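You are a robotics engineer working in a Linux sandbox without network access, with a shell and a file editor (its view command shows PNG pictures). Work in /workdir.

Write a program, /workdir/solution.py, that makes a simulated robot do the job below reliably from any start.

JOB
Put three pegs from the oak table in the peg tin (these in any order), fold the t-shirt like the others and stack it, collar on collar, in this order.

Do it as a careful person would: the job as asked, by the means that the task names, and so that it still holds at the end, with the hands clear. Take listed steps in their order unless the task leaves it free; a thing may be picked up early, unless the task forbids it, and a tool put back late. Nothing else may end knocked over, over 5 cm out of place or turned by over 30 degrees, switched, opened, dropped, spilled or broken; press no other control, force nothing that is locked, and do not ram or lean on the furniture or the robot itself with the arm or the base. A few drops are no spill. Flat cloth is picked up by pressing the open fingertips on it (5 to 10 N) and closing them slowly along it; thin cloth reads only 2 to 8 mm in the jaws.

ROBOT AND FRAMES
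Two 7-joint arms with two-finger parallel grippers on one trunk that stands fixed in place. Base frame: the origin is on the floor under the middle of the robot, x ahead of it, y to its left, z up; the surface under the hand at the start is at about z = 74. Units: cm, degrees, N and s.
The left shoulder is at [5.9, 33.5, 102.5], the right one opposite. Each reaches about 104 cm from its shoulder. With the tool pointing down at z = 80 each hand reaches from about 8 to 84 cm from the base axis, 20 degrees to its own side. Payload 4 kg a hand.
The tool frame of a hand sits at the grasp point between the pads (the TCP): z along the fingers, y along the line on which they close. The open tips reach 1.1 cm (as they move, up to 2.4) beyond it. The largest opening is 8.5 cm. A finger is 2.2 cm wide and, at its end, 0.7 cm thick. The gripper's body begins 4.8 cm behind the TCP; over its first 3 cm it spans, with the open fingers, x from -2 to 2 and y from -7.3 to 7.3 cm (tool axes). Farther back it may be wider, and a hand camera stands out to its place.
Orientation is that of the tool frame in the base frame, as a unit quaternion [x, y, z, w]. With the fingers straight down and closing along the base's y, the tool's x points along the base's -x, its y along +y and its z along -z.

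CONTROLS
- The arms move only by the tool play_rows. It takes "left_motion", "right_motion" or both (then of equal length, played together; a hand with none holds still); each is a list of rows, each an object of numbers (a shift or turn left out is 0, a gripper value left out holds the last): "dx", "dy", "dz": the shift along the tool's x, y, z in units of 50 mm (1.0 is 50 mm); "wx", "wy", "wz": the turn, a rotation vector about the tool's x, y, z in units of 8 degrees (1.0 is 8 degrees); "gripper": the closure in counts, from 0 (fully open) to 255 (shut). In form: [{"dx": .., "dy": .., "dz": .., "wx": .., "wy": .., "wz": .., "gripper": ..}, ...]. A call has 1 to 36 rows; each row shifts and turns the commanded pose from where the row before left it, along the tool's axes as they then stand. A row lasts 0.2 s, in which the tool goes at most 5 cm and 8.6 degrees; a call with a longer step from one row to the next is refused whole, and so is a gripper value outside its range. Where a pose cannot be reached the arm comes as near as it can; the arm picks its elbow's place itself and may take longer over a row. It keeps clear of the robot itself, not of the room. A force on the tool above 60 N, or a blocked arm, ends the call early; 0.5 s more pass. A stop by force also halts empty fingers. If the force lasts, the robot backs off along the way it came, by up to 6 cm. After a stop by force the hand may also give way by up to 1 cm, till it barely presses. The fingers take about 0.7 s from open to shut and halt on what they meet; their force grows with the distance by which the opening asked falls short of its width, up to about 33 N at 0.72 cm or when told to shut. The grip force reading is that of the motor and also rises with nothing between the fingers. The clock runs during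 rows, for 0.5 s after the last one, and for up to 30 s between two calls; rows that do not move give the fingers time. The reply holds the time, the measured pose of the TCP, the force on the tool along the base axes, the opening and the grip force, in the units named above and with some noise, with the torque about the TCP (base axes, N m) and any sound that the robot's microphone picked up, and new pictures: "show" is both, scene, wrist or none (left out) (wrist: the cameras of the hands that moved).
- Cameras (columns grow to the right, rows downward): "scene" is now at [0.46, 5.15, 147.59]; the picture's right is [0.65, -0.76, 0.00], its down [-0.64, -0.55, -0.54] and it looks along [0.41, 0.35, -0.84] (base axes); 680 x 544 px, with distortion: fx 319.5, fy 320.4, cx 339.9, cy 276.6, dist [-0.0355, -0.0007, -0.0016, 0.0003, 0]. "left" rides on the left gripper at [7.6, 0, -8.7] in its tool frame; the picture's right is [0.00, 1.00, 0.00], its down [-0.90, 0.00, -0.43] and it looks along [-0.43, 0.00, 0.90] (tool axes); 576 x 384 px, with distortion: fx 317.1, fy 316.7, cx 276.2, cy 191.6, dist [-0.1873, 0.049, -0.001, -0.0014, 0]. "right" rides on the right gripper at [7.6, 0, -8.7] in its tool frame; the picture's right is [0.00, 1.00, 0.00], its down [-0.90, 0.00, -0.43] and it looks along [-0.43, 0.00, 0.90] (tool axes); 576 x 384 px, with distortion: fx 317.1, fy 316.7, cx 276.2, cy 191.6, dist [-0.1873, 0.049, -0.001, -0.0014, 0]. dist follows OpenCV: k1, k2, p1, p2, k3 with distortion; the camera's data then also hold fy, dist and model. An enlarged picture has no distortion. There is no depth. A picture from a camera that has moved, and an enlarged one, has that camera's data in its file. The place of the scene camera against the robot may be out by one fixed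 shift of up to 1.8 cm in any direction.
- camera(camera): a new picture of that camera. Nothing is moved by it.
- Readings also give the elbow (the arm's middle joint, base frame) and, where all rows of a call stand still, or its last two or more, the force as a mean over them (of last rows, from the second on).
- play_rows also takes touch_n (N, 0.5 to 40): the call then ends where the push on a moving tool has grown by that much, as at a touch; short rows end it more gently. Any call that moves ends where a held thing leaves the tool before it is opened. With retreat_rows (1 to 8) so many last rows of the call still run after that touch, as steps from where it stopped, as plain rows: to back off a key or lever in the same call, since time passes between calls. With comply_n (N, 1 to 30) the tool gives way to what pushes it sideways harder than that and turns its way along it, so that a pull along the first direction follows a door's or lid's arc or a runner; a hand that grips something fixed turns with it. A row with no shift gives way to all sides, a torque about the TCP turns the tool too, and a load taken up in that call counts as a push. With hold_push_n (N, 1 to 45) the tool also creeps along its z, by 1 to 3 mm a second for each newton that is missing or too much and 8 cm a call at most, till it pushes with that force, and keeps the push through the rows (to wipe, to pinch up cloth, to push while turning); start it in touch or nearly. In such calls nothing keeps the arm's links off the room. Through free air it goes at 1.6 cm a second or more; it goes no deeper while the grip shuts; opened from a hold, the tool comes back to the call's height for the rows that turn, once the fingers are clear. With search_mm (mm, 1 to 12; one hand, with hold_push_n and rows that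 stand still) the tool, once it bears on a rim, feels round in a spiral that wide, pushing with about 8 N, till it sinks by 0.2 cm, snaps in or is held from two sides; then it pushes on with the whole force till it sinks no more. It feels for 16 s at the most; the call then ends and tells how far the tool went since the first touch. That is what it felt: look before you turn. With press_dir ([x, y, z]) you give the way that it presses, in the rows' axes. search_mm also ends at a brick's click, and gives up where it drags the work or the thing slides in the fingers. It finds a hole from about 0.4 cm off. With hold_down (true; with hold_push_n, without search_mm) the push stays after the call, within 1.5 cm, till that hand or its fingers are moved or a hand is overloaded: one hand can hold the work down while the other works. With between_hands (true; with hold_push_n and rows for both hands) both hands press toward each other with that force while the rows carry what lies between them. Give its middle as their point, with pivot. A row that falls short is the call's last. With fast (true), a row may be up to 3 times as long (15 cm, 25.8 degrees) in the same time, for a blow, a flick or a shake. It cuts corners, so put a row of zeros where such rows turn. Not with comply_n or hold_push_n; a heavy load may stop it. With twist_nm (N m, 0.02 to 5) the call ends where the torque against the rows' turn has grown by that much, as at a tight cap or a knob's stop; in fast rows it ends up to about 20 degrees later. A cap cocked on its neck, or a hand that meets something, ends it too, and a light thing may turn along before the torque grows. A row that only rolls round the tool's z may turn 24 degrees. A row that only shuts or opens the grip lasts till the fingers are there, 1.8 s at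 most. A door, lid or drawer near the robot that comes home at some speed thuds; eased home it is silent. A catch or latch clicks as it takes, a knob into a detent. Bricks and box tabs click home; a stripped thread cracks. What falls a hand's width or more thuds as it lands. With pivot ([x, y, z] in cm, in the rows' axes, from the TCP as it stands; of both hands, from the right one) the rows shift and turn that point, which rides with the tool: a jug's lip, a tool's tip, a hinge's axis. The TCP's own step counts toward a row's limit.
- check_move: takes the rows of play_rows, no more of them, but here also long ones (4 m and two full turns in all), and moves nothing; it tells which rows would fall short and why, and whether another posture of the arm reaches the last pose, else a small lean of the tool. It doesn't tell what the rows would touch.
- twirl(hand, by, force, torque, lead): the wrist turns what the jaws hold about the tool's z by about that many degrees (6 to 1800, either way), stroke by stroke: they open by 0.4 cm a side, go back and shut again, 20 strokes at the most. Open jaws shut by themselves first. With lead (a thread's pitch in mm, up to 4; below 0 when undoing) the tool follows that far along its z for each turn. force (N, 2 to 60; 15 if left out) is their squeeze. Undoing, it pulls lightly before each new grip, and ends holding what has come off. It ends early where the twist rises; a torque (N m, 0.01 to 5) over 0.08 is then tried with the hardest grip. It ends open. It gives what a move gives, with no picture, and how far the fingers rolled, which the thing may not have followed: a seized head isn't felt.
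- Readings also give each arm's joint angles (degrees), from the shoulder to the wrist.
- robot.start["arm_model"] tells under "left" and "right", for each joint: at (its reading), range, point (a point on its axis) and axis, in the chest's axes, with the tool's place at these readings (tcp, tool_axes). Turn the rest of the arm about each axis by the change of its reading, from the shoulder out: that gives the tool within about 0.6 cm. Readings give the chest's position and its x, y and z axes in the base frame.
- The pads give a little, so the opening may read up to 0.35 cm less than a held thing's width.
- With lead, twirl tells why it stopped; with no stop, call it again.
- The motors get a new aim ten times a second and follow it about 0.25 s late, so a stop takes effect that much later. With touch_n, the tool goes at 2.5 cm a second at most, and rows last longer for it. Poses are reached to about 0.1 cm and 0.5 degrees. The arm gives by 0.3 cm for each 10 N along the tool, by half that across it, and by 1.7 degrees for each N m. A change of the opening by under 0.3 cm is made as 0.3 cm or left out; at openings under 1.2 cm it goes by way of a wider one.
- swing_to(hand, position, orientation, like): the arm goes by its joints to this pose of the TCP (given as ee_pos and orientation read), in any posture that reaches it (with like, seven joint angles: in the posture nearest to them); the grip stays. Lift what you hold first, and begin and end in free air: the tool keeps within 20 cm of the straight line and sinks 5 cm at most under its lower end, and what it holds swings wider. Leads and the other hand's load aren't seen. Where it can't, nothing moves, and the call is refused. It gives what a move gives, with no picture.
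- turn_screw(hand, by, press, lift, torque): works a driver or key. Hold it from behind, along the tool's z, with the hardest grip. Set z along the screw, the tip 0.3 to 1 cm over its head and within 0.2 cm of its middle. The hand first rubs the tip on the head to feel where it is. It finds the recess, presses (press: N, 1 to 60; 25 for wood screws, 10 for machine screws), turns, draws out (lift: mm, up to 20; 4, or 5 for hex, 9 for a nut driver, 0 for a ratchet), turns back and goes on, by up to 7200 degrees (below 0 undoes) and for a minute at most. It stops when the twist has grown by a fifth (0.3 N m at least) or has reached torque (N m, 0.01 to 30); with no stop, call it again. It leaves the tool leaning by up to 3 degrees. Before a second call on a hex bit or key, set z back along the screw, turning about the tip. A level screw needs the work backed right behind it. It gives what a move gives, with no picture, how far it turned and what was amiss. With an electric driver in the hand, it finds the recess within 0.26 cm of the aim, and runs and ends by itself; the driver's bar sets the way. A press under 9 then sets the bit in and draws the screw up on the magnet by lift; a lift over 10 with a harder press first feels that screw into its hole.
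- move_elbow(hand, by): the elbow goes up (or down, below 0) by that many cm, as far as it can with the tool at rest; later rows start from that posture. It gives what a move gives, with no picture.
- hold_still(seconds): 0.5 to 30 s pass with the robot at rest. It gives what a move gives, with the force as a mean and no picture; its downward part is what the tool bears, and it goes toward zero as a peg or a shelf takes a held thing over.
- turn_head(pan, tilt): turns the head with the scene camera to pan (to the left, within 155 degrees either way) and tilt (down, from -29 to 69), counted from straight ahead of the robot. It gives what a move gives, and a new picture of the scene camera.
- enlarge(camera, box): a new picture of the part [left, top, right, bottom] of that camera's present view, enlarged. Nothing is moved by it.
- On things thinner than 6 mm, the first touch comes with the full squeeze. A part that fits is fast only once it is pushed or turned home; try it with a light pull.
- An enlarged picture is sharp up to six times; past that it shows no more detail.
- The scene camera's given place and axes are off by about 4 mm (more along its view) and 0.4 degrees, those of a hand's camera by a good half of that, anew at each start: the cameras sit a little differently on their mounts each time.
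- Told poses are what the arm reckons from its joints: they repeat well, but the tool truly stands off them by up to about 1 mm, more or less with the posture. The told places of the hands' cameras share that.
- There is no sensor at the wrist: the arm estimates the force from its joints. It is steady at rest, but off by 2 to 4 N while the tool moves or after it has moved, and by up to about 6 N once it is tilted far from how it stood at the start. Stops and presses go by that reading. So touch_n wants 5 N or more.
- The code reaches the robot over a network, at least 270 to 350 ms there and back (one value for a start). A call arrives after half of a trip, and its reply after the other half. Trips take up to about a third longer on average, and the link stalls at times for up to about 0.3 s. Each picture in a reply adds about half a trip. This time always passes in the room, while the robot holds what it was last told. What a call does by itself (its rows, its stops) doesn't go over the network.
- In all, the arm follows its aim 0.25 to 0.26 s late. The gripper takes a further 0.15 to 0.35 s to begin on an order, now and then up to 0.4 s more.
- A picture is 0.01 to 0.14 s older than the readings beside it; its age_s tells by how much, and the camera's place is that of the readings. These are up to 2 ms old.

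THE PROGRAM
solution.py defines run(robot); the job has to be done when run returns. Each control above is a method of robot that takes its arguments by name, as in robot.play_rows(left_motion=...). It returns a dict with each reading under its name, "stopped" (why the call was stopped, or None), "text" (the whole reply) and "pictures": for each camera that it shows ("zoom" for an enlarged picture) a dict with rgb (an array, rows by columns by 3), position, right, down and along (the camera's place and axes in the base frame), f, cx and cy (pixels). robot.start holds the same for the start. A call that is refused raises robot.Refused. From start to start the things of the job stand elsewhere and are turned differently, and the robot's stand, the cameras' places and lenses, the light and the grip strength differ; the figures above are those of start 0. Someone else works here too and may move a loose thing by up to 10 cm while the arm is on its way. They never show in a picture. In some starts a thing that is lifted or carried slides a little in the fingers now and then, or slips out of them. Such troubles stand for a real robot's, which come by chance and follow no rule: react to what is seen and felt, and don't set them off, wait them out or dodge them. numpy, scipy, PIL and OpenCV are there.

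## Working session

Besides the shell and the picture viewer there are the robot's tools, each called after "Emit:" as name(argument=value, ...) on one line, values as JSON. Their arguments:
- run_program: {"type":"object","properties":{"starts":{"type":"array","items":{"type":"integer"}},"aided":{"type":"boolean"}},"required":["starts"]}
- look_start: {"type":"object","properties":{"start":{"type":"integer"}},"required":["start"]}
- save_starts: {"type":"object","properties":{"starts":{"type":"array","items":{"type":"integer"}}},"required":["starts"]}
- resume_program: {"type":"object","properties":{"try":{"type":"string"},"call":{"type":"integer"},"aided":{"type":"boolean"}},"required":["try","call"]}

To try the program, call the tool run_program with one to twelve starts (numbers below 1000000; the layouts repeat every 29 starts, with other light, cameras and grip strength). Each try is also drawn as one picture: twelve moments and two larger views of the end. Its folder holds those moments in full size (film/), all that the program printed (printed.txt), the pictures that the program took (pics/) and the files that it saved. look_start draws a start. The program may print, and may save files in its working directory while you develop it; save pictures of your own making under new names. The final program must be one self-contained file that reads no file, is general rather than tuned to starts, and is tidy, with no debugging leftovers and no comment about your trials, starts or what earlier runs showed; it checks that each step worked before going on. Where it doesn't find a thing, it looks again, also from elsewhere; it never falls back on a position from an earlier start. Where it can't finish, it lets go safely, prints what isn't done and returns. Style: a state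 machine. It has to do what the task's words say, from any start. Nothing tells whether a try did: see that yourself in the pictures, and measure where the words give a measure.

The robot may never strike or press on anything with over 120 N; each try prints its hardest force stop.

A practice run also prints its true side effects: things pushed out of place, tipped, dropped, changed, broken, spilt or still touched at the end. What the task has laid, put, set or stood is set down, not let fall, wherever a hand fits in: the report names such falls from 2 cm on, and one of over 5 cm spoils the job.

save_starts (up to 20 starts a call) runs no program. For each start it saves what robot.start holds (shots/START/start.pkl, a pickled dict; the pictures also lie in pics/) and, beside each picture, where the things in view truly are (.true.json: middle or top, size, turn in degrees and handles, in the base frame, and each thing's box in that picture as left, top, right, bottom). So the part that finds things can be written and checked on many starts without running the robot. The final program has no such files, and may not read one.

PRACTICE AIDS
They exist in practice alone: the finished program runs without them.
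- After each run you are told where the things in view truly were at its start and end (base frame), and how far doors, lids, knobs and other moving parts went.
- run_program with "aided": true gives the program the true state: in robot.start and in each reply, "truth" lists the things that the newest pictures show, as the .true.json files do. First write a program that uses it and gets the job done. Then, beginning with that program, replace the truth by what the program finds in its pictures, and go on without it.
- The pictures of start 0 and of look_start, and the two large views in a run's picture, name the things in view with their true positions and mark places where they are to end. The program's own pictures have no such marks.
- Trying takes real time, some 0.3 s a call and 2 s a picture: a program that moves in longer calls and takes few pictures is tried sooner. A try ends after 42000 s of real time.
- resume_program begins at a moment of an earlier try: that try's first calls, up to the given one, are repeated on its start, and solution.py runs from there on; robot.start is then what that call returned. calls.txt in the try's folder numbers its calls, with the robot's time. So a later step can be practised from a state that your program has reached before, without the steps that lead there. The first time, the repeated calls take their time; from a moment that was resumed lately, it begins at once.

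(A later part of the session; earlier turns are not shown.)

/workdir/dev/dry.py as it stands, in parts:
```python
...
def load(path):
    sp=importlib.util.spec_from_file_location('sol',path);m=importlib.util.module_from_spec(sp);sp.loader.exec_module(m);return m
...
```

View /workdir/runs/008_start19/film.png

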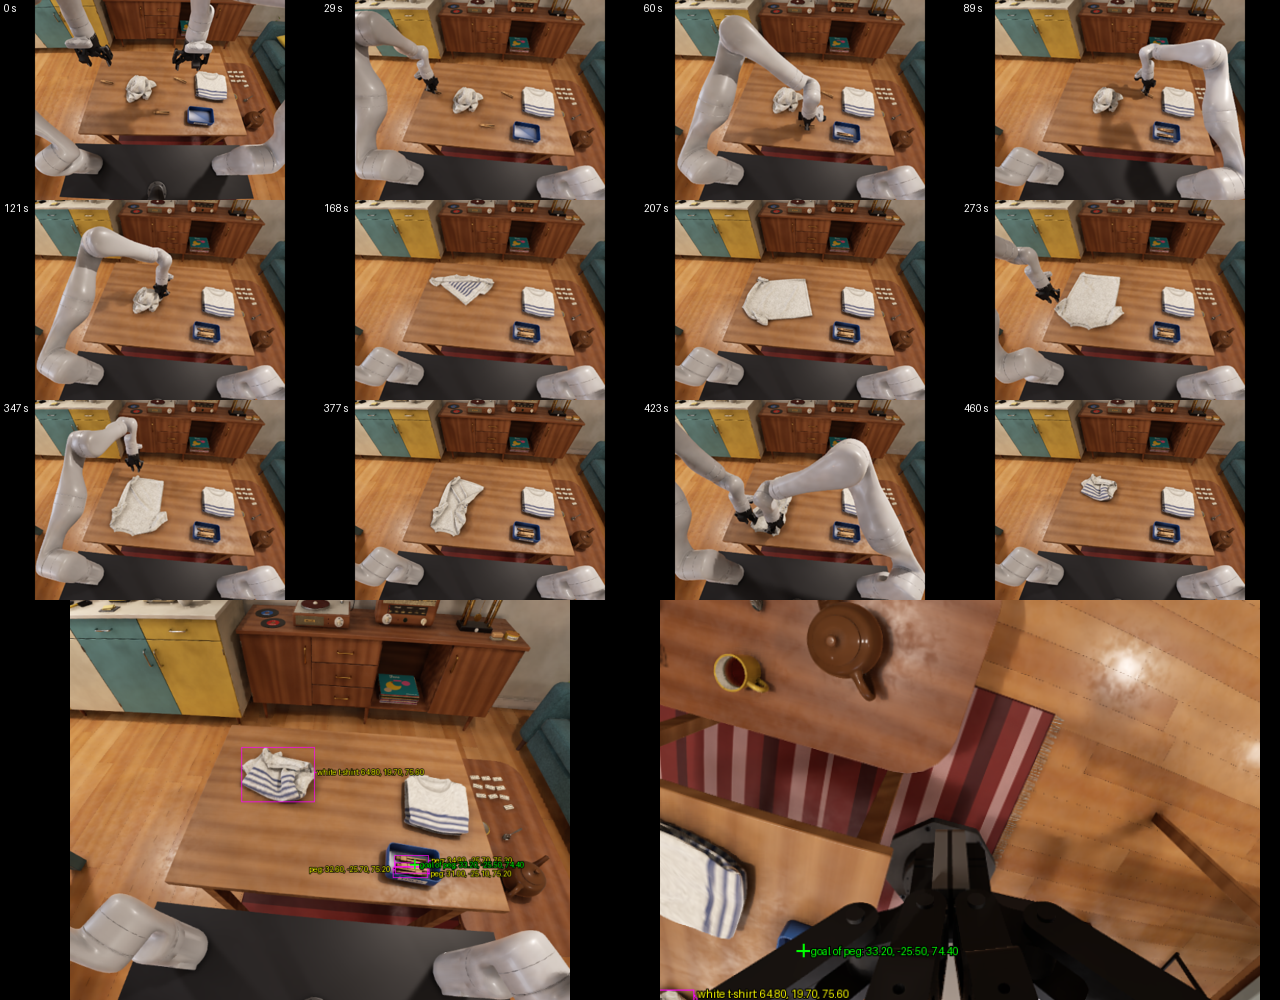

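```bash
cd /workdir && ls runs/008_start19/pics | grep png | tr '\n' ' '; cat dev/mont.py; grep -n "SHIRT\|enlarge" runs/008_start19/log.txt | cut -c1-40 | tr '\n' ' '
```

```text
000_left.png 000_right.png 000_scene.png 005_scene.png 006_scene.png 007_left.png 007_scene.png 011_left.png 021_scene.png 022_left.png 022_scene.png 026_left.png 036_scene.png 037_right.png 037_scene.png 041_right.png 050_scene.png 051_scene.png 052_zoom.png 064_scene.png 065_zoom.png 073_scene.png 078_scene.png 079_zoom.png 087_scene.png 092_scene.png 093_zoom.png 100_scene.png 105_scene.png 106_zoom.png 108_left.png 108_right.png 120_scene.png 121_zoom.png 130_scene.png 131_zoom.png 140_scene.png 141_zoom.png 150_scene.png 151_zoom.png 160_scene.png 161_zoom.png 170_scene.png 171_zoom.png 173_left.png 173_right.png 185_scene.png 186_zoom.png 188_left.png 188_right.png import sys,glob,cv2,numpy as np,os
out=sys.argv[1];cols=int(sys.argv[2]);w=int(sys.argv[3]);fs=sys.argv[4:]
ims=[]
for f in fs:
    im=cv2.imread(f);im=cv2.resize(im,(w,int(im.shape[0]*w/im.shape[1])),interpolation=cv2.INTER_AREA if w<im.shape[1] else cv2.INTER_CUBIC)
    cv2.putText(im,os.path.basename(f)[:-4],(4,14),0,.5,(0,255,255),1);ims.append(im)
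rows=[]
for i in range(0,len(ims),cols):
    r=ims[i:i+cols];H=max(x.shape[0] for x in r)
    r=np.hstack([np.pad(x,((0,H-x.shape[0]),(0,0),(0,0))) for x in r]);rows.append(np.pad(r,((0,0),(0,cols*w-r.shape[1]),(0,0))))
cv2.imwrite(out,np.vstack(rows))
40:  SHIRT start [[50.8, 14.2, 77.3], [5 41:#39 enlarge 51:  SHIRT A [[43.2, 7.8, 77.0], [52.1,  52:#49 enlarge 60:  SHIRT taut 48.6 [[25.9, 13.5, 93.3] 65:  SHIRT B43 [[50.3, 12.8, 75.2], [73. 66:#60 enlarge 74:  SHIRT taut 37.8 [[28.4, 0.0, 115.8] 79:  SHIRT B14 [[75.7, 1.2, 75.1], [43.4 80:#71 enlarge 89:  SHIRT taut 30.9 [[29.0, 35.8, 123.5 94:  SHIRT D [[79.1, 34.8, 75.3], [78.1, 95:#82 enlarge 110:  SHIRT E [[80.3, 36.0, 74.8], [76.7 111:#95 enlarge 121:  SHIRT E [[77.5, 32.5, 74.9], [73.2 122:#104 enlarge 131:  SHIRT F [[77.4, 32.8, 74.5], [73.2 132:#113 enlarge 141:  SHIRT F [[76.7, 24.0, 75.8], [73.4 142:#122 enlarge 151:  SHIRT F [[76.0, 22.8, 75.8], [67.7 152:#131 enlarge 161:  SHIRT F [[75.9, 21.8, 75.7], [69.7 162:#140 enlarge 175:  SHIRT G [[77.2, 22.0, 74.2], [71.2 176:#153 enlarge 
```

```bash
cd /workdir && cat > dev/tops.py <<'E'
import sys,glob,json,cv2,numpy as np,os
def top(f,x0=18,x1=96,y0=-18,y1=62,px=5,z=74.5):
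    im=cv2.imread(f);c=json.load(open(f[:-4]+'.json'));c=c.get('camera',c)
    X,Y=np.meshgrid(np.arange(x1,x0,-1/px),np.arange(y1,y0,-1/px),indexing='ij');P=np.stack([X,Y,X*0+z],-1)-c['position']
    w=P@np.array(c['along']);a=P@np.array(c['right'])/w;b=P@np.array(c['down'])/w
    d=c.get('dist') or [0]*5;r=a*a+b*b;k=1+d[0]*r+d[1]*r*r
    u=c['cx']+c['f']*(a*k+2*d[2]*a*b+d[3]*(r+2*a*a));v=c['cy']+c.get('fy',c['f'])*(b*k+d[2]*(r+2*b*b)+2*d[3]*a*b)
    return cv2.remap(im,u.astype('f4'),v.astype('f4'),cv2.INTER_CUBIC)
if __name__=='__main__':
    out=sys.argv[1];cols=int(sys.argv[2]);ims=[]
    for f in sys.argv[3:]:
        im=top(f);cv2.putText(im,f.split('/')[-3][-7:]+' '+os.path.basename(f)[:3],(4,14),0,.5,(0,255,255),1);ims.append(im)
    while len(ims)%cols: ims.append(ims[0]*0)
    cv2.imwrite(out,np.vstack([np.hstack(ims[i:i+cols]) for i in range(0,len(ims),cols)]))
E
cat runs/008_start19/pics/065_zoom.json | head -c 600; python dev/tops.py tmp/a.png 4 runs/008_start19/pics/*zoom.png; python dev/tops.py tmp/b.png 4 runs/008_start20/pics/*zoom.png
```

```text
{"position": [2.68, 0.71, 147.96], "right": [0.0861, -0.9963, 0.0], "down": [-0.8166, -0.0706, -0.5729], "along": [0.5707, 0.0493, -0.8196], "f": 612.6, "cx": 339.9, "cy": 298.0, "age_s": 0.041}
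```

View /workdir/tmp/a.png

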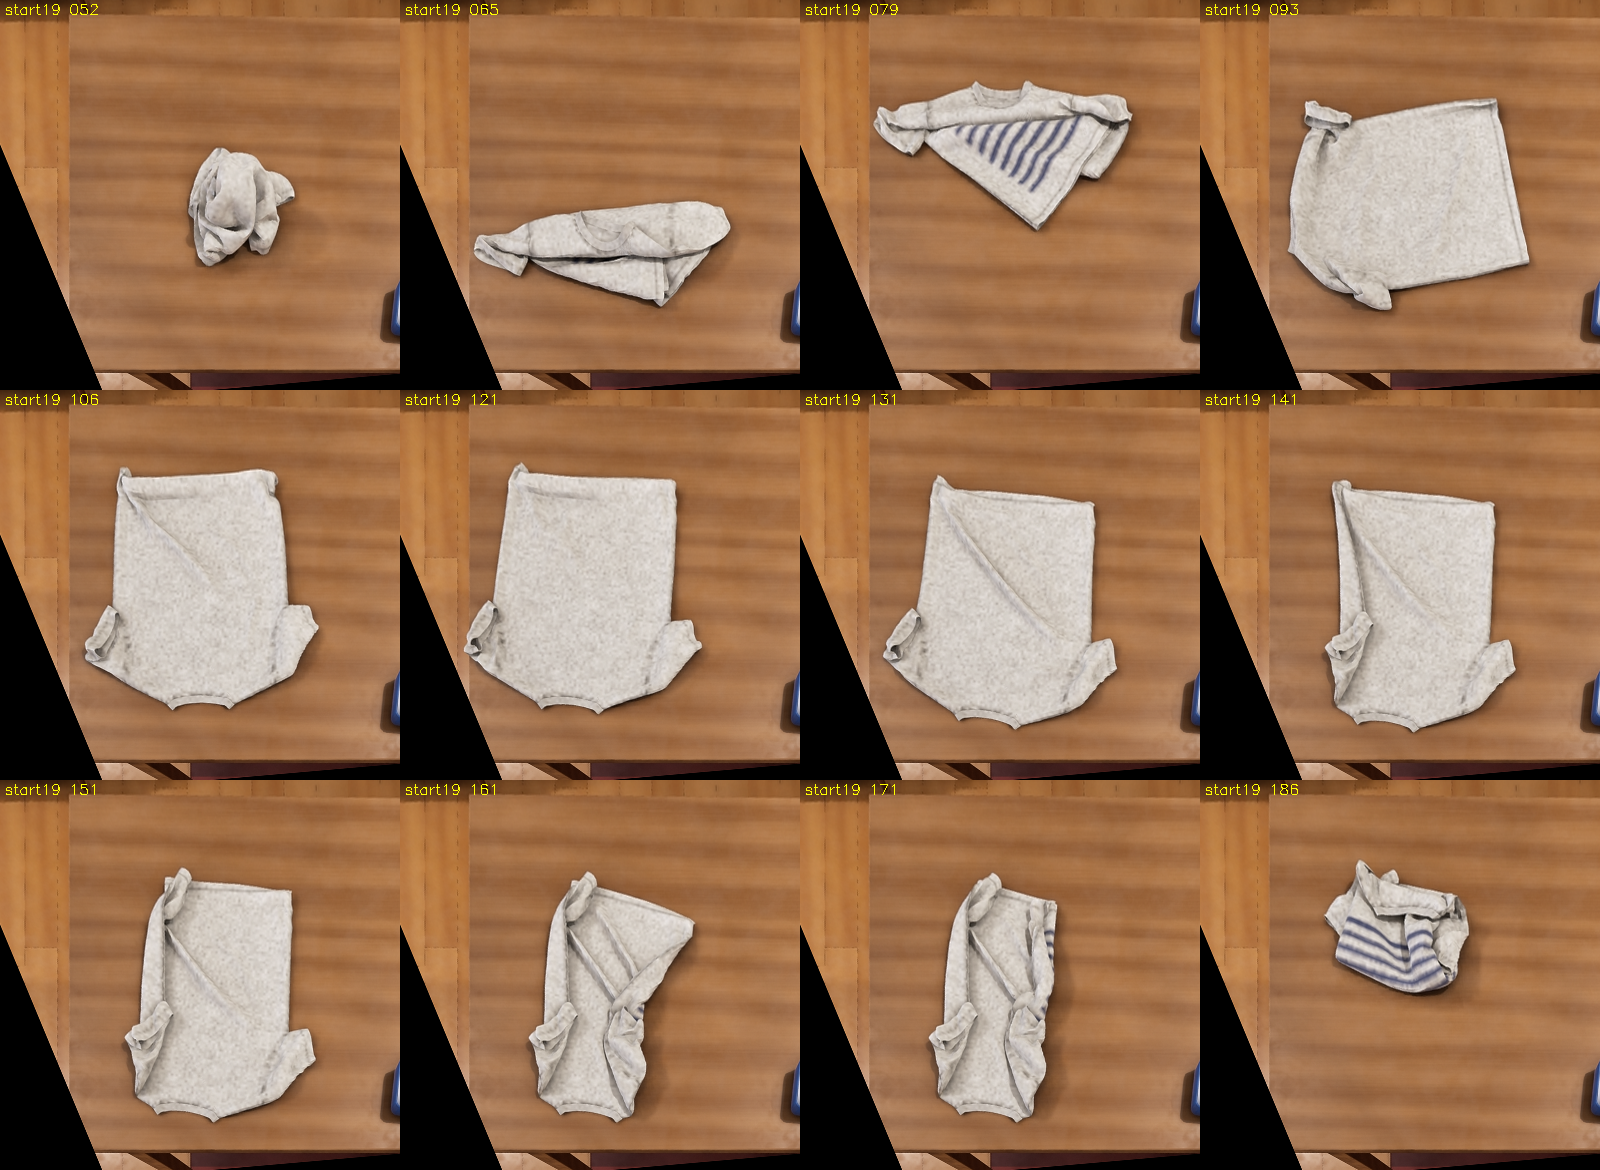

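View /workdir/tmp/b.png

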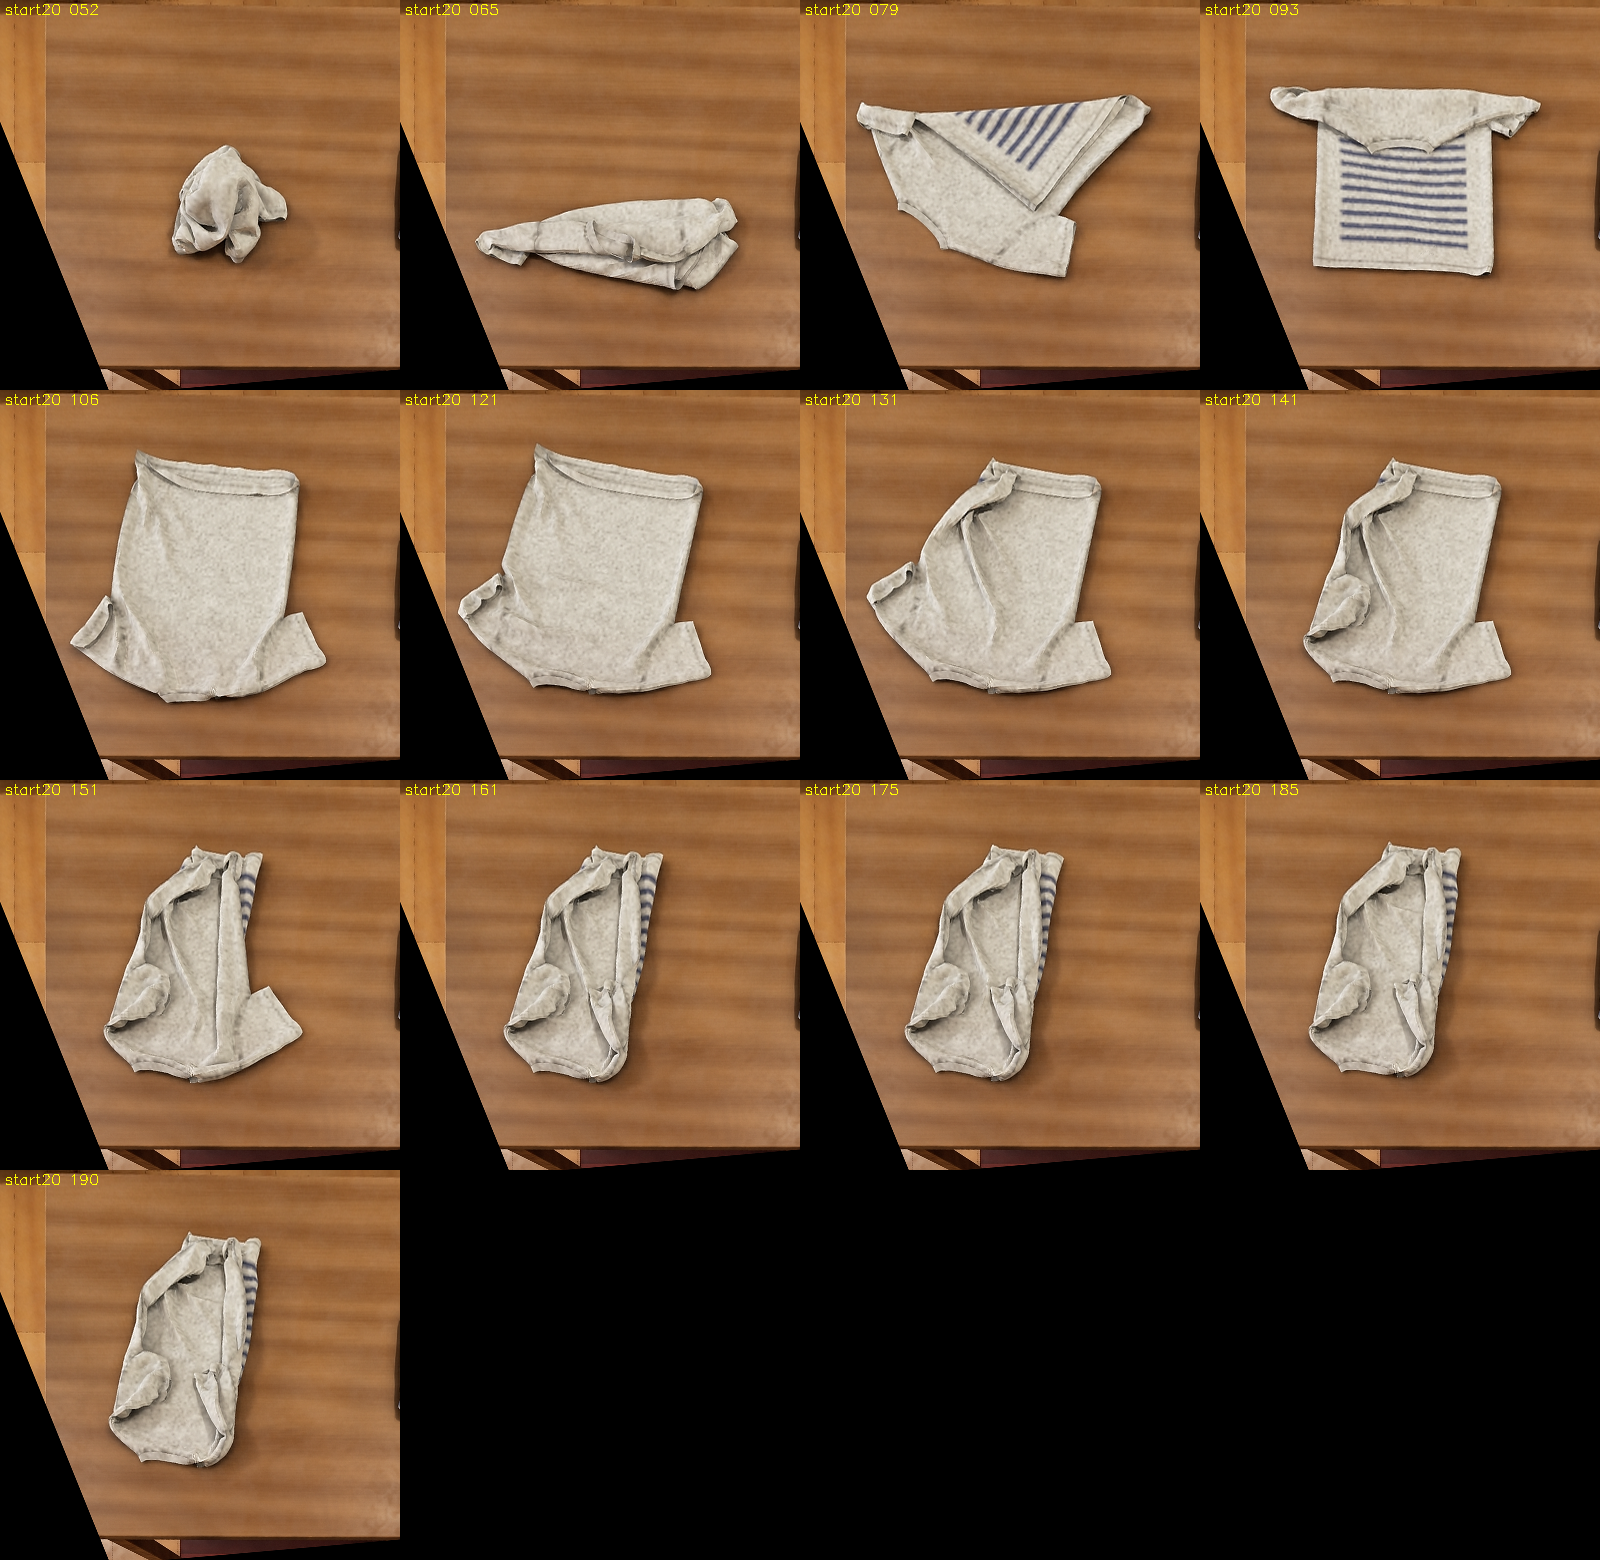

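```bash
cd /workdir && python dev/tops.py tmp/a.png 4 $(ls runs/008_start16/pics/*zoom.png | tail -n +2) $(ls runs/008_start21/pics/*zoom.png | sed -n 2p); python dev/tops.py tmp/b.png 4 $(ls runs/008_start17/pics/*zoom.png | sed -n 2,9p);python dev/tops.py tmp/c.png 4 $(ls runs/008_start7/pics/*zoom.png | tail -n +2)
```

```text
(no output)
```

View /workdir/tmp/a.png

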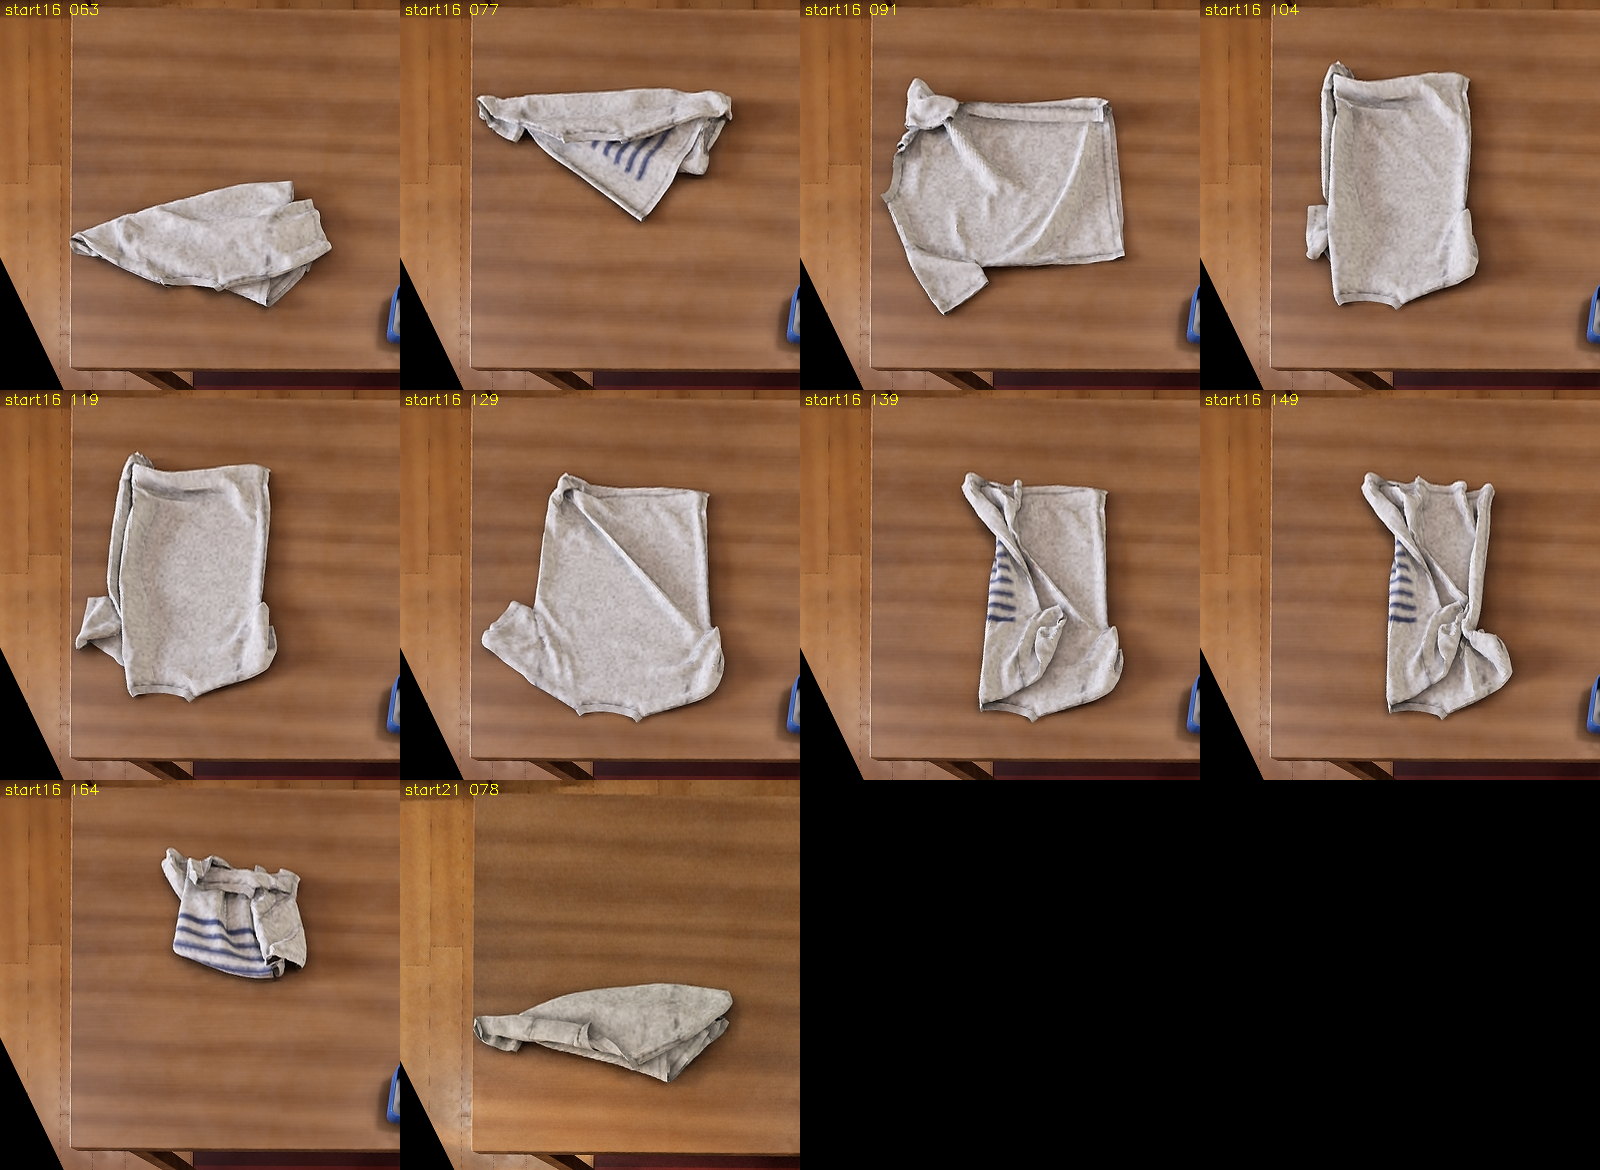

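View /workdir/tmp/b.png

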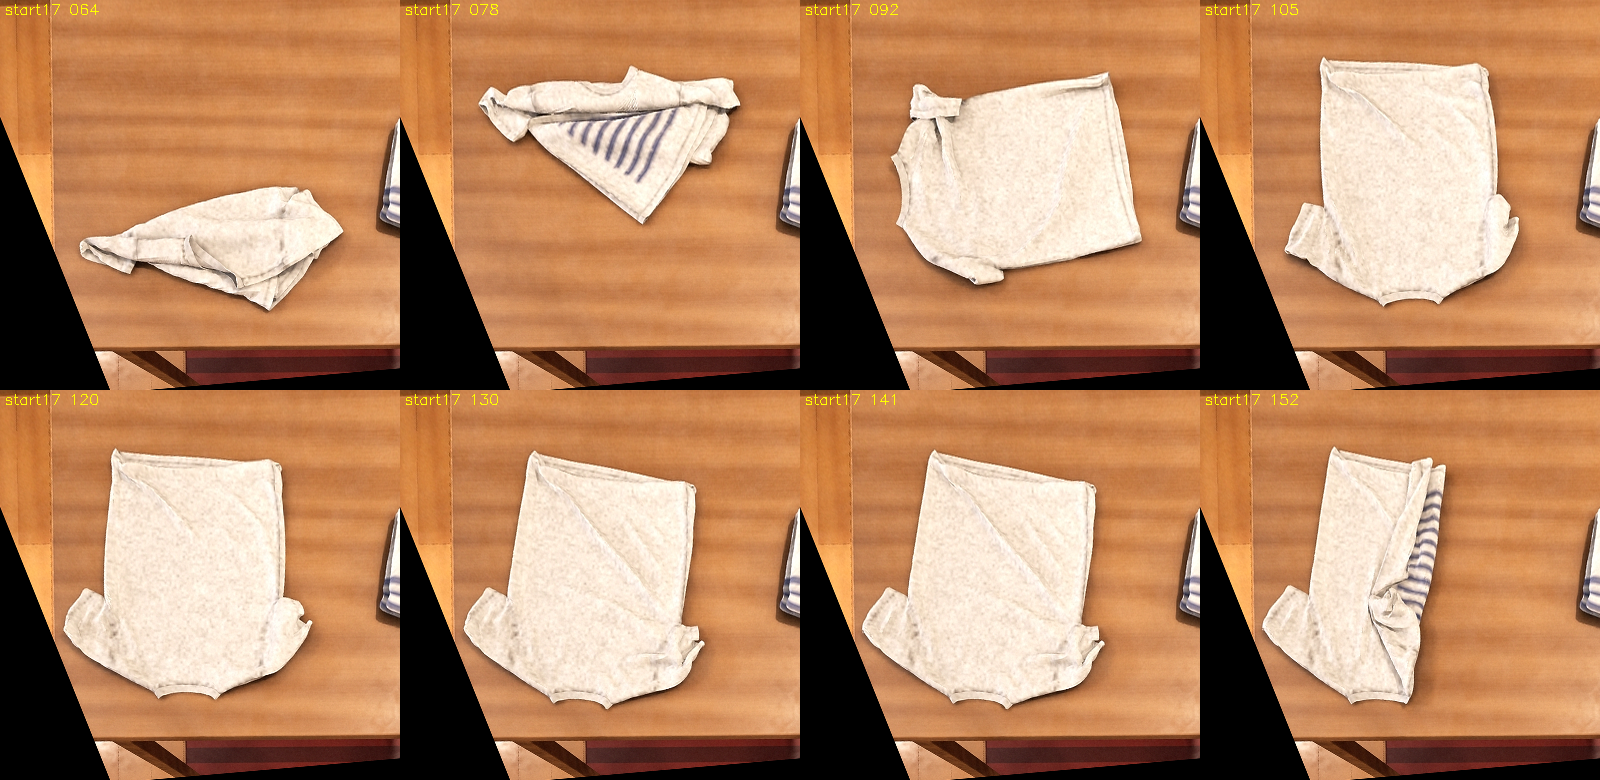

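View /workdir/tmp/c.png

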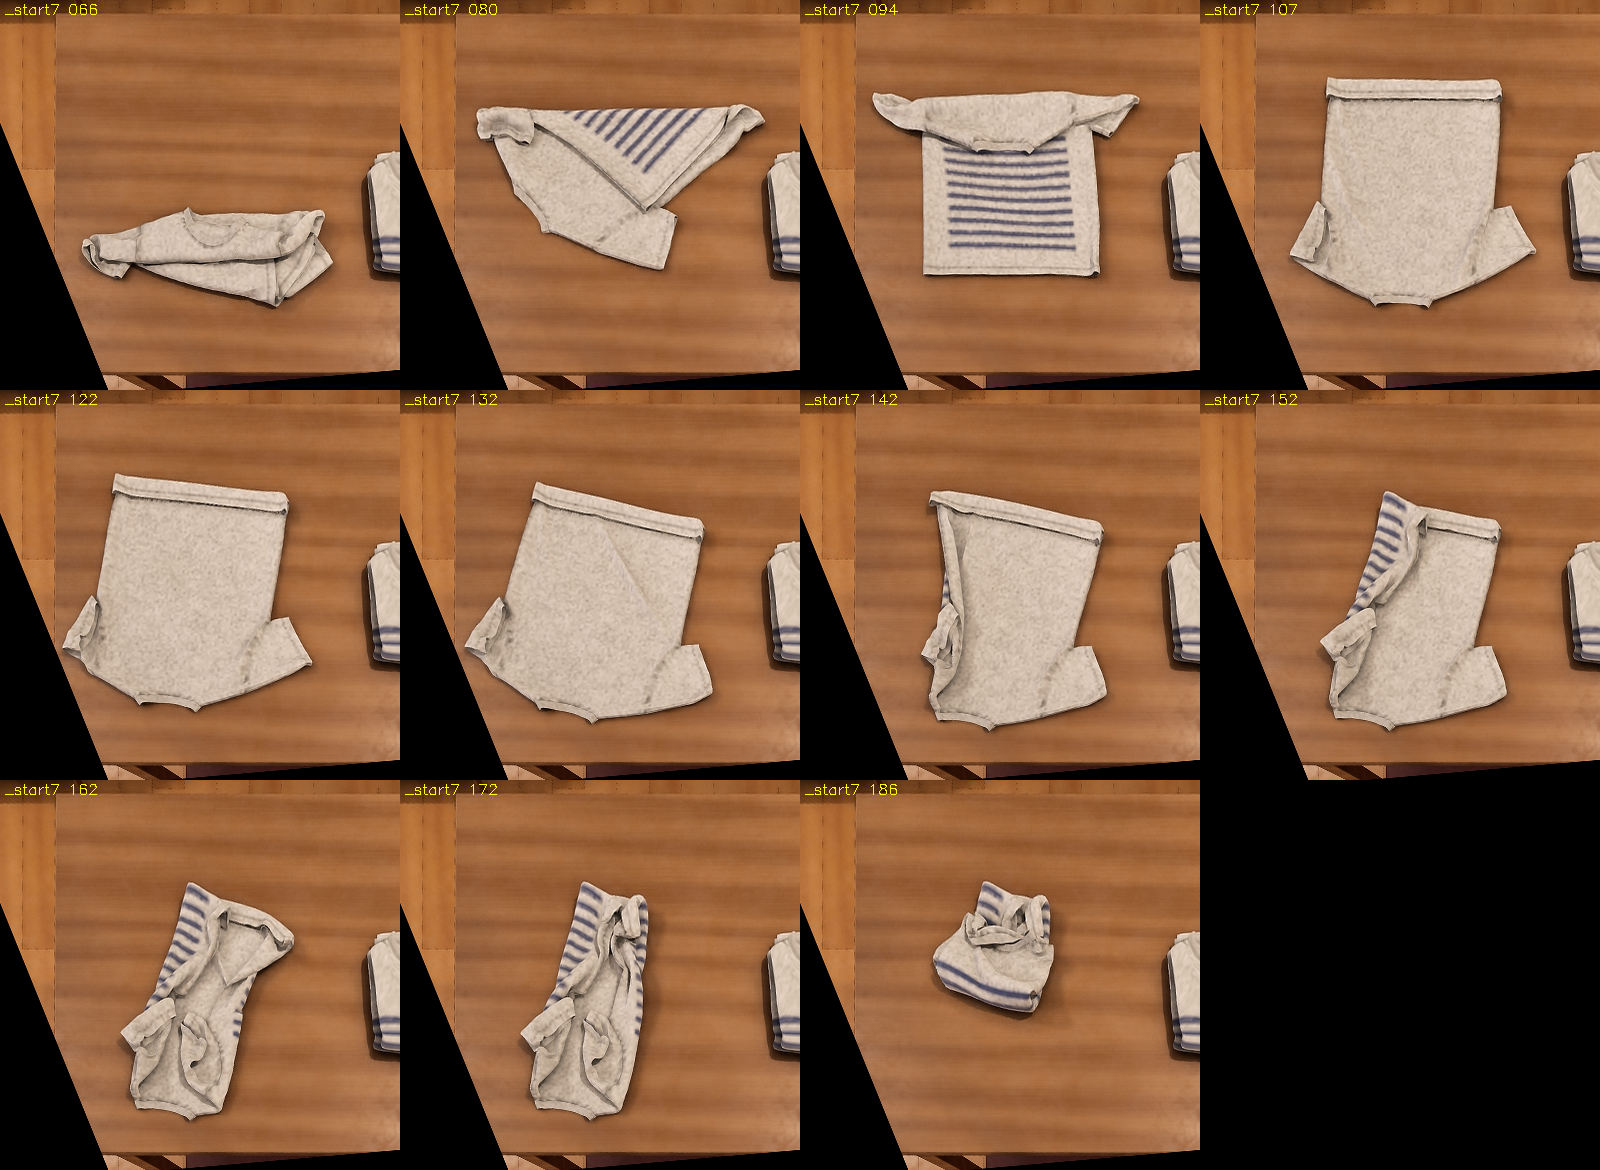

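```bash
cd /workdir && python dev/mont.py tmp/a.png 3 576 runs/008_start19/pics/{108_left,108_right,173_left}.png runs/008_start17/pics/107_{left,right}.png runs/008_start7/pics/109_right.png runs/008_start16/pics/{106_left,151_left,166_left}.png; sed -n 41,100p runs/008_start17/log.txt | cut -c1-230
```

```text
#39 enlarge
#40 play_rows16 ['fast'] t=108.3 real=253 l:[62.2, 4.2, 90.1] ln0 j3=-15 F[-1.0, 1.3, -0.2] o3.96 
#41 play_rows4 [] t=110.7 real=269 l:[62.3, 4.1, 76.2] ln0 j3=-15 F[-1.3, 0.7, -1.3] o3.96 
#42 play_rows3 ['touch_n'] t=112.8 real=298 l:[62.3, 4.2, 74.3] ln0 j3=-15 F[0.0, 1.1, 2.3] o4.0 stopped in row 3 (left hand): the force on the tool changed by as much
#43 play_rows5 ['hold_push_n'] t=120.0 real=472 l:[62.4, 4.2, 74.3] ln0 j3=-15 F[-1.3, 0.9, 6.9] o0.29 
#44 play_rows29 ['fast'] t=128.2 real=686 l:[46.0, 45.0, 82.5] ln1 j3=-1 F[-0.8, 0.7, 0.9] o3.48 
#45 play_rows1 ['fast'] t=129.3 real=690 l:[46.0, 45.0, 88.0] ln0 j3=-1 F[-1.8, -0.6, -0.7] o3.48 
#46 play_rows9 ['fast'] t=131.9 real=696 l:[20.2, 76.7, 104.1] ln0 j3=22 F[-0.2, -1.2, 1.7] o3.48 
#47 camera
  SHIRT A [[42.0, 7.0, 75.1], [49.6, -5.2, 74.3], [49.1, -5.2, 75.8], [46.5, 44.9, 75.7]] [42.9, 19.2, 77.6] open 0.38 top 78.2 12=14.4 34=50.2 14=38.2 23=0.5 24=50.2 13=14.1 [('corners', [[44.7, 45.5, 74.3], [49.3, -6.0, 74.5], [
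#48 enlarge
PAIR 4 2
#49 play_rows15 ['fast'] t=137.6 real=713 l:[46.3, 42.6, 89.9] ln0 j3=-3 F[-0.3, 0.7, 0.2] o4.0 r:[49.4, -3.0, 90.0] ln0 j3=-21 F[-1.1, 2.2, 1.8] o4.0 
#50 play_rows4 [] t=139.3 real=726 l:[46.5, 42.7, 76.2] ln0 j3=-2 F[-1.3, 0.8, 0.5] o4.0 r:[49.3, -3.0, 76.2] ln0 j3=-17 F[-1.6, 1.5, 0.5] o4.0 
#51 play_rows3 ['touch_n'] t=141.3 real=789 l:[46.6, 42.7, 74.4] ln0 j3=-2 F[-2.5, 1.0, 4.2] o4.0 r:[49.3, -3.0, 74.5] ln0 j3=-16 F[-0.5, 1.7, 2.7] o4.0 stopped in row 3 (left hand): the force on the tool changed by as much
#52 play_rows7 ['hold_push_n'] t=145.4 real=965 l:[46.7, 42.5, 74.5] ln0 j3=-2 F[-1.4, -1.9, 7.4] o0.48 r:[49.4, -2.9, 74.5] ln1 j3=-16 F[-2.2, 2.6, 7.7] o0.68 
#53 play_rows8 ['fast'] t=148.6 real=1152 l:[31.9, 41.8, 114.7] ln0 j3=0 F[-0.5, 0.0, -0.5] o0.43 r:[32.1, -1.9, 114.6] ln1 j3=-28 F[-1.3, 2.0, -0.3] o0.6 
#54 play_rows7 ['touch_n', 'show'] t=150.8 real=1265 l:[31.9, 44.0, 114.8] ln0 j3=3 F[-1.5, -1.2, -0.1] o0.43 r:[32.0, -4.1, 114.7] ln0 j3=-27 F[-0.5, 4.6, 3.0] o0.6 stopped in row 3 (right hand): the force on the tool changed by 
  SHIRT taut 48.1 [[28.9, 13.6, 91.5], [31.8, -5.0, 113.8], [31.2, -5.3, 114.8], [31.9, 44.2, 114.7]] [34.9, 20.8, 115.3] open 0.19 top 119.4 12=18.8 34=49.5 14=30.7 23=0.7 24=49.2 13=19.0 [('corners', [[31.0, 45.5, 112.0], [30.0,
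#55 play_rows17 ['fast'] t=156.6 real=1594 l:[75.0, 42.9, 82.9] ln3 j3=-1 F[-1.0, 1.7, 0.3] o3.55 r:[75.0, -3.0, 82.8] ln13 j3=-12 F[-0.3, 0.3, -0.7] o3.52 
#56 play_rows1 ['fast'] t=158.7 real=1600 l:[75.0, 42.8, 87.7] ln5 j3=-1 F[-1.3, 0.1, -0.2] o3.55 r:[74.9, -3.0, 87.9] ln15 j3=-13 F[-2.1, 3.8, 1.7] o3.52 
#57 play_rows17 ['fast'] t=163.7 real=1619 l:[20.3, 77.0, 104.0] ln0 j3=17 F[-1.2, 0.0, 0.5] o3.55 r:[20.8, -77.0, 104.3] ln0 j3=9 F[-1.7, 2.8, 0.6] o3.52 
#58 camera
  SHIRT B42 [[51.8, 13.4, 75.0], [74.5, -4.3, 74.2], [74.4, -4.9, 75.2], [75.0, 45.0, 74.6]] [78.0, 20.7, 74.1] open 0.45 top 77.8 12=28.8 34=49.9 14=39.2 23=0.6 24=49.3 13=29.1 [('corners', [[67.8, 40.1, 74.6], [62.4, 0.3, 75.2],
#59 enlarge
PAIR 1 4
#60 play_rows18 ['fast'] t=170.4 real=1645 l:[74.7, 42.9, 90.0] ln6 j3=-1 F[-1.4, 0.3, -0.2] o4.04 r:[53.8, 13.8, 90.0] ln2 j3=-22 F[-2.2, 1.7, 1.3] o4.0 
#61 play_rows4 [] t=172.9 real=1704 l:[74.6, 42.8, 76.2] ln1 j3=-1 F[-1.3, 1.4, -0.3] o4.04 r:[53.9, 14.0, 76.3] ln0 j3=-20 F[-1.9, -0.9, 0.8] o4.0 
#62 play_rows3 ['touch_n'] t=175.0 real=1805 l:[74.7, 42.8, 74.4] ln1 j3=-1 F[0.0, 0.6, 2.8] o4.08 r:[53.9, 13.8, 74.2] ln0 j3=-22 F[-1.4, 2.0, 0.1] o4.0 stopped in row 3 (left hand): the force on the tool changed by as much
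#63 play_rows7 ['hold_push_n'] t=179.5 real=2080 l:[74.8, 42.6, 74.5] ln1 j3=-1 F[0.6, -0.7, 6.3] o0.43 r:[54.1, 13.9, 74.2] ln0 j3=-21 F[-0.5, 3.4, 6.8] o0.36 
#64 play_rows10 ['fast'] t=183.3 real=2226 l:[32.2, 36.7, 114.7] ln0 j3=-2 F[-1.4, 0.3, -0.1] o0.43 r:[31.9, 3.2, 114.6] ln0 j3=-31 F[-1.1, 1.2, 1.3] o0.36 
#65 play_rows9 ['touch_n', 'show'] t=185.9 real=2319 l:[32.2, 39.8, 114.8] ln0 j3=2 F[-0.8, -2.2, 0.3] o0.43 r:[32.0, 0.3, 114.7] ln0 j3=-31 F[-2.2, 5.6, 0.2] o0.4 stopped in row 4 (right hand): the force on the tool changed by as
  SHIRT taut 39.5 [[30.9, -0.9, 115.0], [31.8, -3.2, 83.5], [36.9, 28.4, 74.3], [32.7, 40.9, 114.3]] [31.6, 40.4, 94.8] open 0.12 top 116.6 12=2.5 34=13.2 14=41.8 23=32.0 24=44.1 13=29.9 [('corners', [[32.6, 42.4, 100.4], [30.2, -
#66 play_rows17 ['fast'] t=191.0 real=2520 l:[74.9, 38.7, 82.7] ln2 j3=-1 F[-1.6, -0.5, -0.2] o3.52 r:[74.9, 1.0, 82.8] ln16 j3=-17 F[-4.0, 2.8, -1.3] o3.48 
#67 play_rows1 ['fast'] t=193.0 real=2536 l:[74.8, 38.7, 88.0] ln4 j3=-1 F[-1.1, 1.6, -0.1] o3.52 r:[75.0, 1.1, 88.0] ln17 j3=-18 F[-1.3, 1.8, 2.0] o3.48 
#68 play_rows18 ['fast'] t=198.2 real=2551 l:[20.3, 76.9, 103.9] ln0 j3=18 F[-0.3, 0.7, 0.3] o3.52 r:[20.3, -76.7, 103.9] ln0 j3=4 F[-1.1, 2.2, 0.5] o3.48 
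#69 camera
  SHIRT B14 [[78.8, 0.8, 76.1], [47.6, -5.5, 75.3], [44.9, 28.9, 74.3], [72.8, 39.6, 74.9]] [57.3, 41.9, 74.3] open 0.82 top 77.4 12=31.8 34=29.9 14=39.3 23=34.5 24=51.7 13=44.0 [('corners', [[43.9, 36.7, 75.0], [47.5, -5.5, 74.2]
#70 enlarge
S,Hh 48 36.73691193295232
blue 0.0
#71 play_rows17 ['fast'] t=204.6 real=2576 l:[77.5, 2.8, 89.8] ln19 j3=-4 F[-1.8, 0.2, -1.3] o4.04 r:[48.4, -3.6, 89.9] ln0 j3=-30 F[-1.3, 2.9, 0.0] o3.96 
#72 play_rows4 [] t=207.0 real=2616 l:[77.2, 2.3, 76.2] ln15 j3=-4 F[-2.7, 0.7, 1.0] o4.04 r:[48.5, -3.5, 76.2] ln0 j3=-26 F[-1.0, 1.3, -0.5] o3.96 
#73 play_rows3 ['touch_n'] t=209.2 real=2691 l:[77.4, 2.4, 74.5] ln15 j3=-4 F[-1.3, -0.1, 0.2] o4.04 r:[48.6, -3.4, 74.1] ln0 j3=-25 F[0.5, 1.9, 2.4] o4.0 stopped in row 3 (left hand): the force on the tool changed by as much
#74 play_rows7 ['hold_push_n'] t=217.3 real=2963 l:[77.7, 2.3, 74.6] ln15 j3=-4 F[-1.4, 1.0, 6.4] o0.4 r:[48.7, -3.4, 74.2] ln1 j3=-25 F[0.9, 1.2, 7.0] o0.32 
#75 play_rows12 ['fast'] t=221.6 real=3058 l:[29.8, 32.9, 122.5] ln9 j3=2 F[-1.0, 0.0, 0.4] o0.36 r:[30.0, 7.2, 122.5] ln10 j3=-40 F[-1.3, 3.2, -1.7] o0.29 
#76 play_rows9 ['touch_n', 'show'] t=224.3 real=3108 l:[29.9, 36.1, 122.6] ln9 j3=6 F[-0.8, -3.4, -0.4] o0.32 r:[29.9, 3.9, 122.7] ln9 j3=-40 F[-0.1, 6.1, 0.2] o0.32 stopped in row 4 (left hand): the force on the tool changed by a
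  SHIRT taut 32.2 [[32.0, 36.5, 124.8], [29.1, 2.8, 123.8], [30.0, 1.9, 86.4], [25.8, 39.2, 85.6]] [29.6, 21.7, 79.1] open 0.14 top 125.2 12=33.8 34=37.5 14=6.8 23=1.3 24=36.5 13=34.7 [('corners', [[25.1, 40.0, 87.7], [26.9, 2.7, 
#77 play_rows18 ['fast'] t=229.7 real=3193 l:[80.0, 35.8, 82.8] ln10 j3=5 F[-0.5, 0.9, 0.7] o3.52 r:[80.2, 3.9, 82.9] ln26 j3=-23 F[-1.4, 2.2, -0.5] o3.52 
#78 play_rows1 ['fast'] t=230.7 real=3198 l:[79.9, 35.8, 87.7] ln13 j3=5 F[-0.8, 0.8, -1.9] o3.52 r:[80.1, 3.9, 87.9] ln27 j3=-23 F[-1.3, 1.7, -1.8] o3.52 
#79 play_rows18 ['fast'] t=236.1 real=3208 l:[20.4, 76.7, 104.1] ln0 j3=23 F[-1.0, 0.4, -0.5] o3.52 r:[20.7, -76.9, 104.0] ln0 j3=-10 F[-1.6, -1.2, -1.4] o3.52 
#80 camera
  SHIRT D [[83.6, 36.7, 74.4], [81.2, 6.1, 74.7], [50.5, 0.2, 74.1], [45.7, 44.2, 74.9]] [36.5, 20.6, 74.2] open 0.9 top 77.5 12=30.7 34=44.3 14=38.6 23=31.3 24=52.1 13=49.3 [('corners', [[41.0, 3.6, 75.6], [80.1, 4.5, 74.7], [83.
#81 enlarge
blue 0.0
#82 play_rows17 ['fast'] t=242.2 real=3222 l:[50.1, 33.8, 110.3] ln0 j3=-5 F[-1.2, 0.5, -1.3] o3.52 r:[50.2, 7.6, 110.5] ln7 j3=-36 F[-2.0, 2.2, -0.4] o3.52 
#83 play_rows4 ['show'] t=244.6 real=3227 l:[50.1, 33.7, 110.3] ln25 j3=-6 F[-0.2, 0.0, -0.7] o0.0 r:[50.2, 7.6, 110.4] ln25 j3=-43 F[-3.0, 2.1, 2.0] o0.0 
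#84 play_rows3 ['fast'] t=247.3 real=3235 l:[50.1, 33.8, 110.3] ln0 j3=-5 F[-1.9, 0.7, 0.9] o0.0 r:[50.2, 7.7, 110.4] ln7 j3=-34 F[-2.4, 1.2, -1.0] o0.0 
#85 play_rows17 ['fast'] t=252.4 real=3250 l:[20.2, 76.8, 104.0] ln0 j3=25 F[-1.7, -1.0, -0.3] o0.0 r:[20.6, -76.8, 104.1] ln0 j3=-2 F[-2.4, 0.9, 0.5] o0.0 
SLEEVE 4 off 4.450068315494935 19.860576310285357 15.346986674914396 74.9
```

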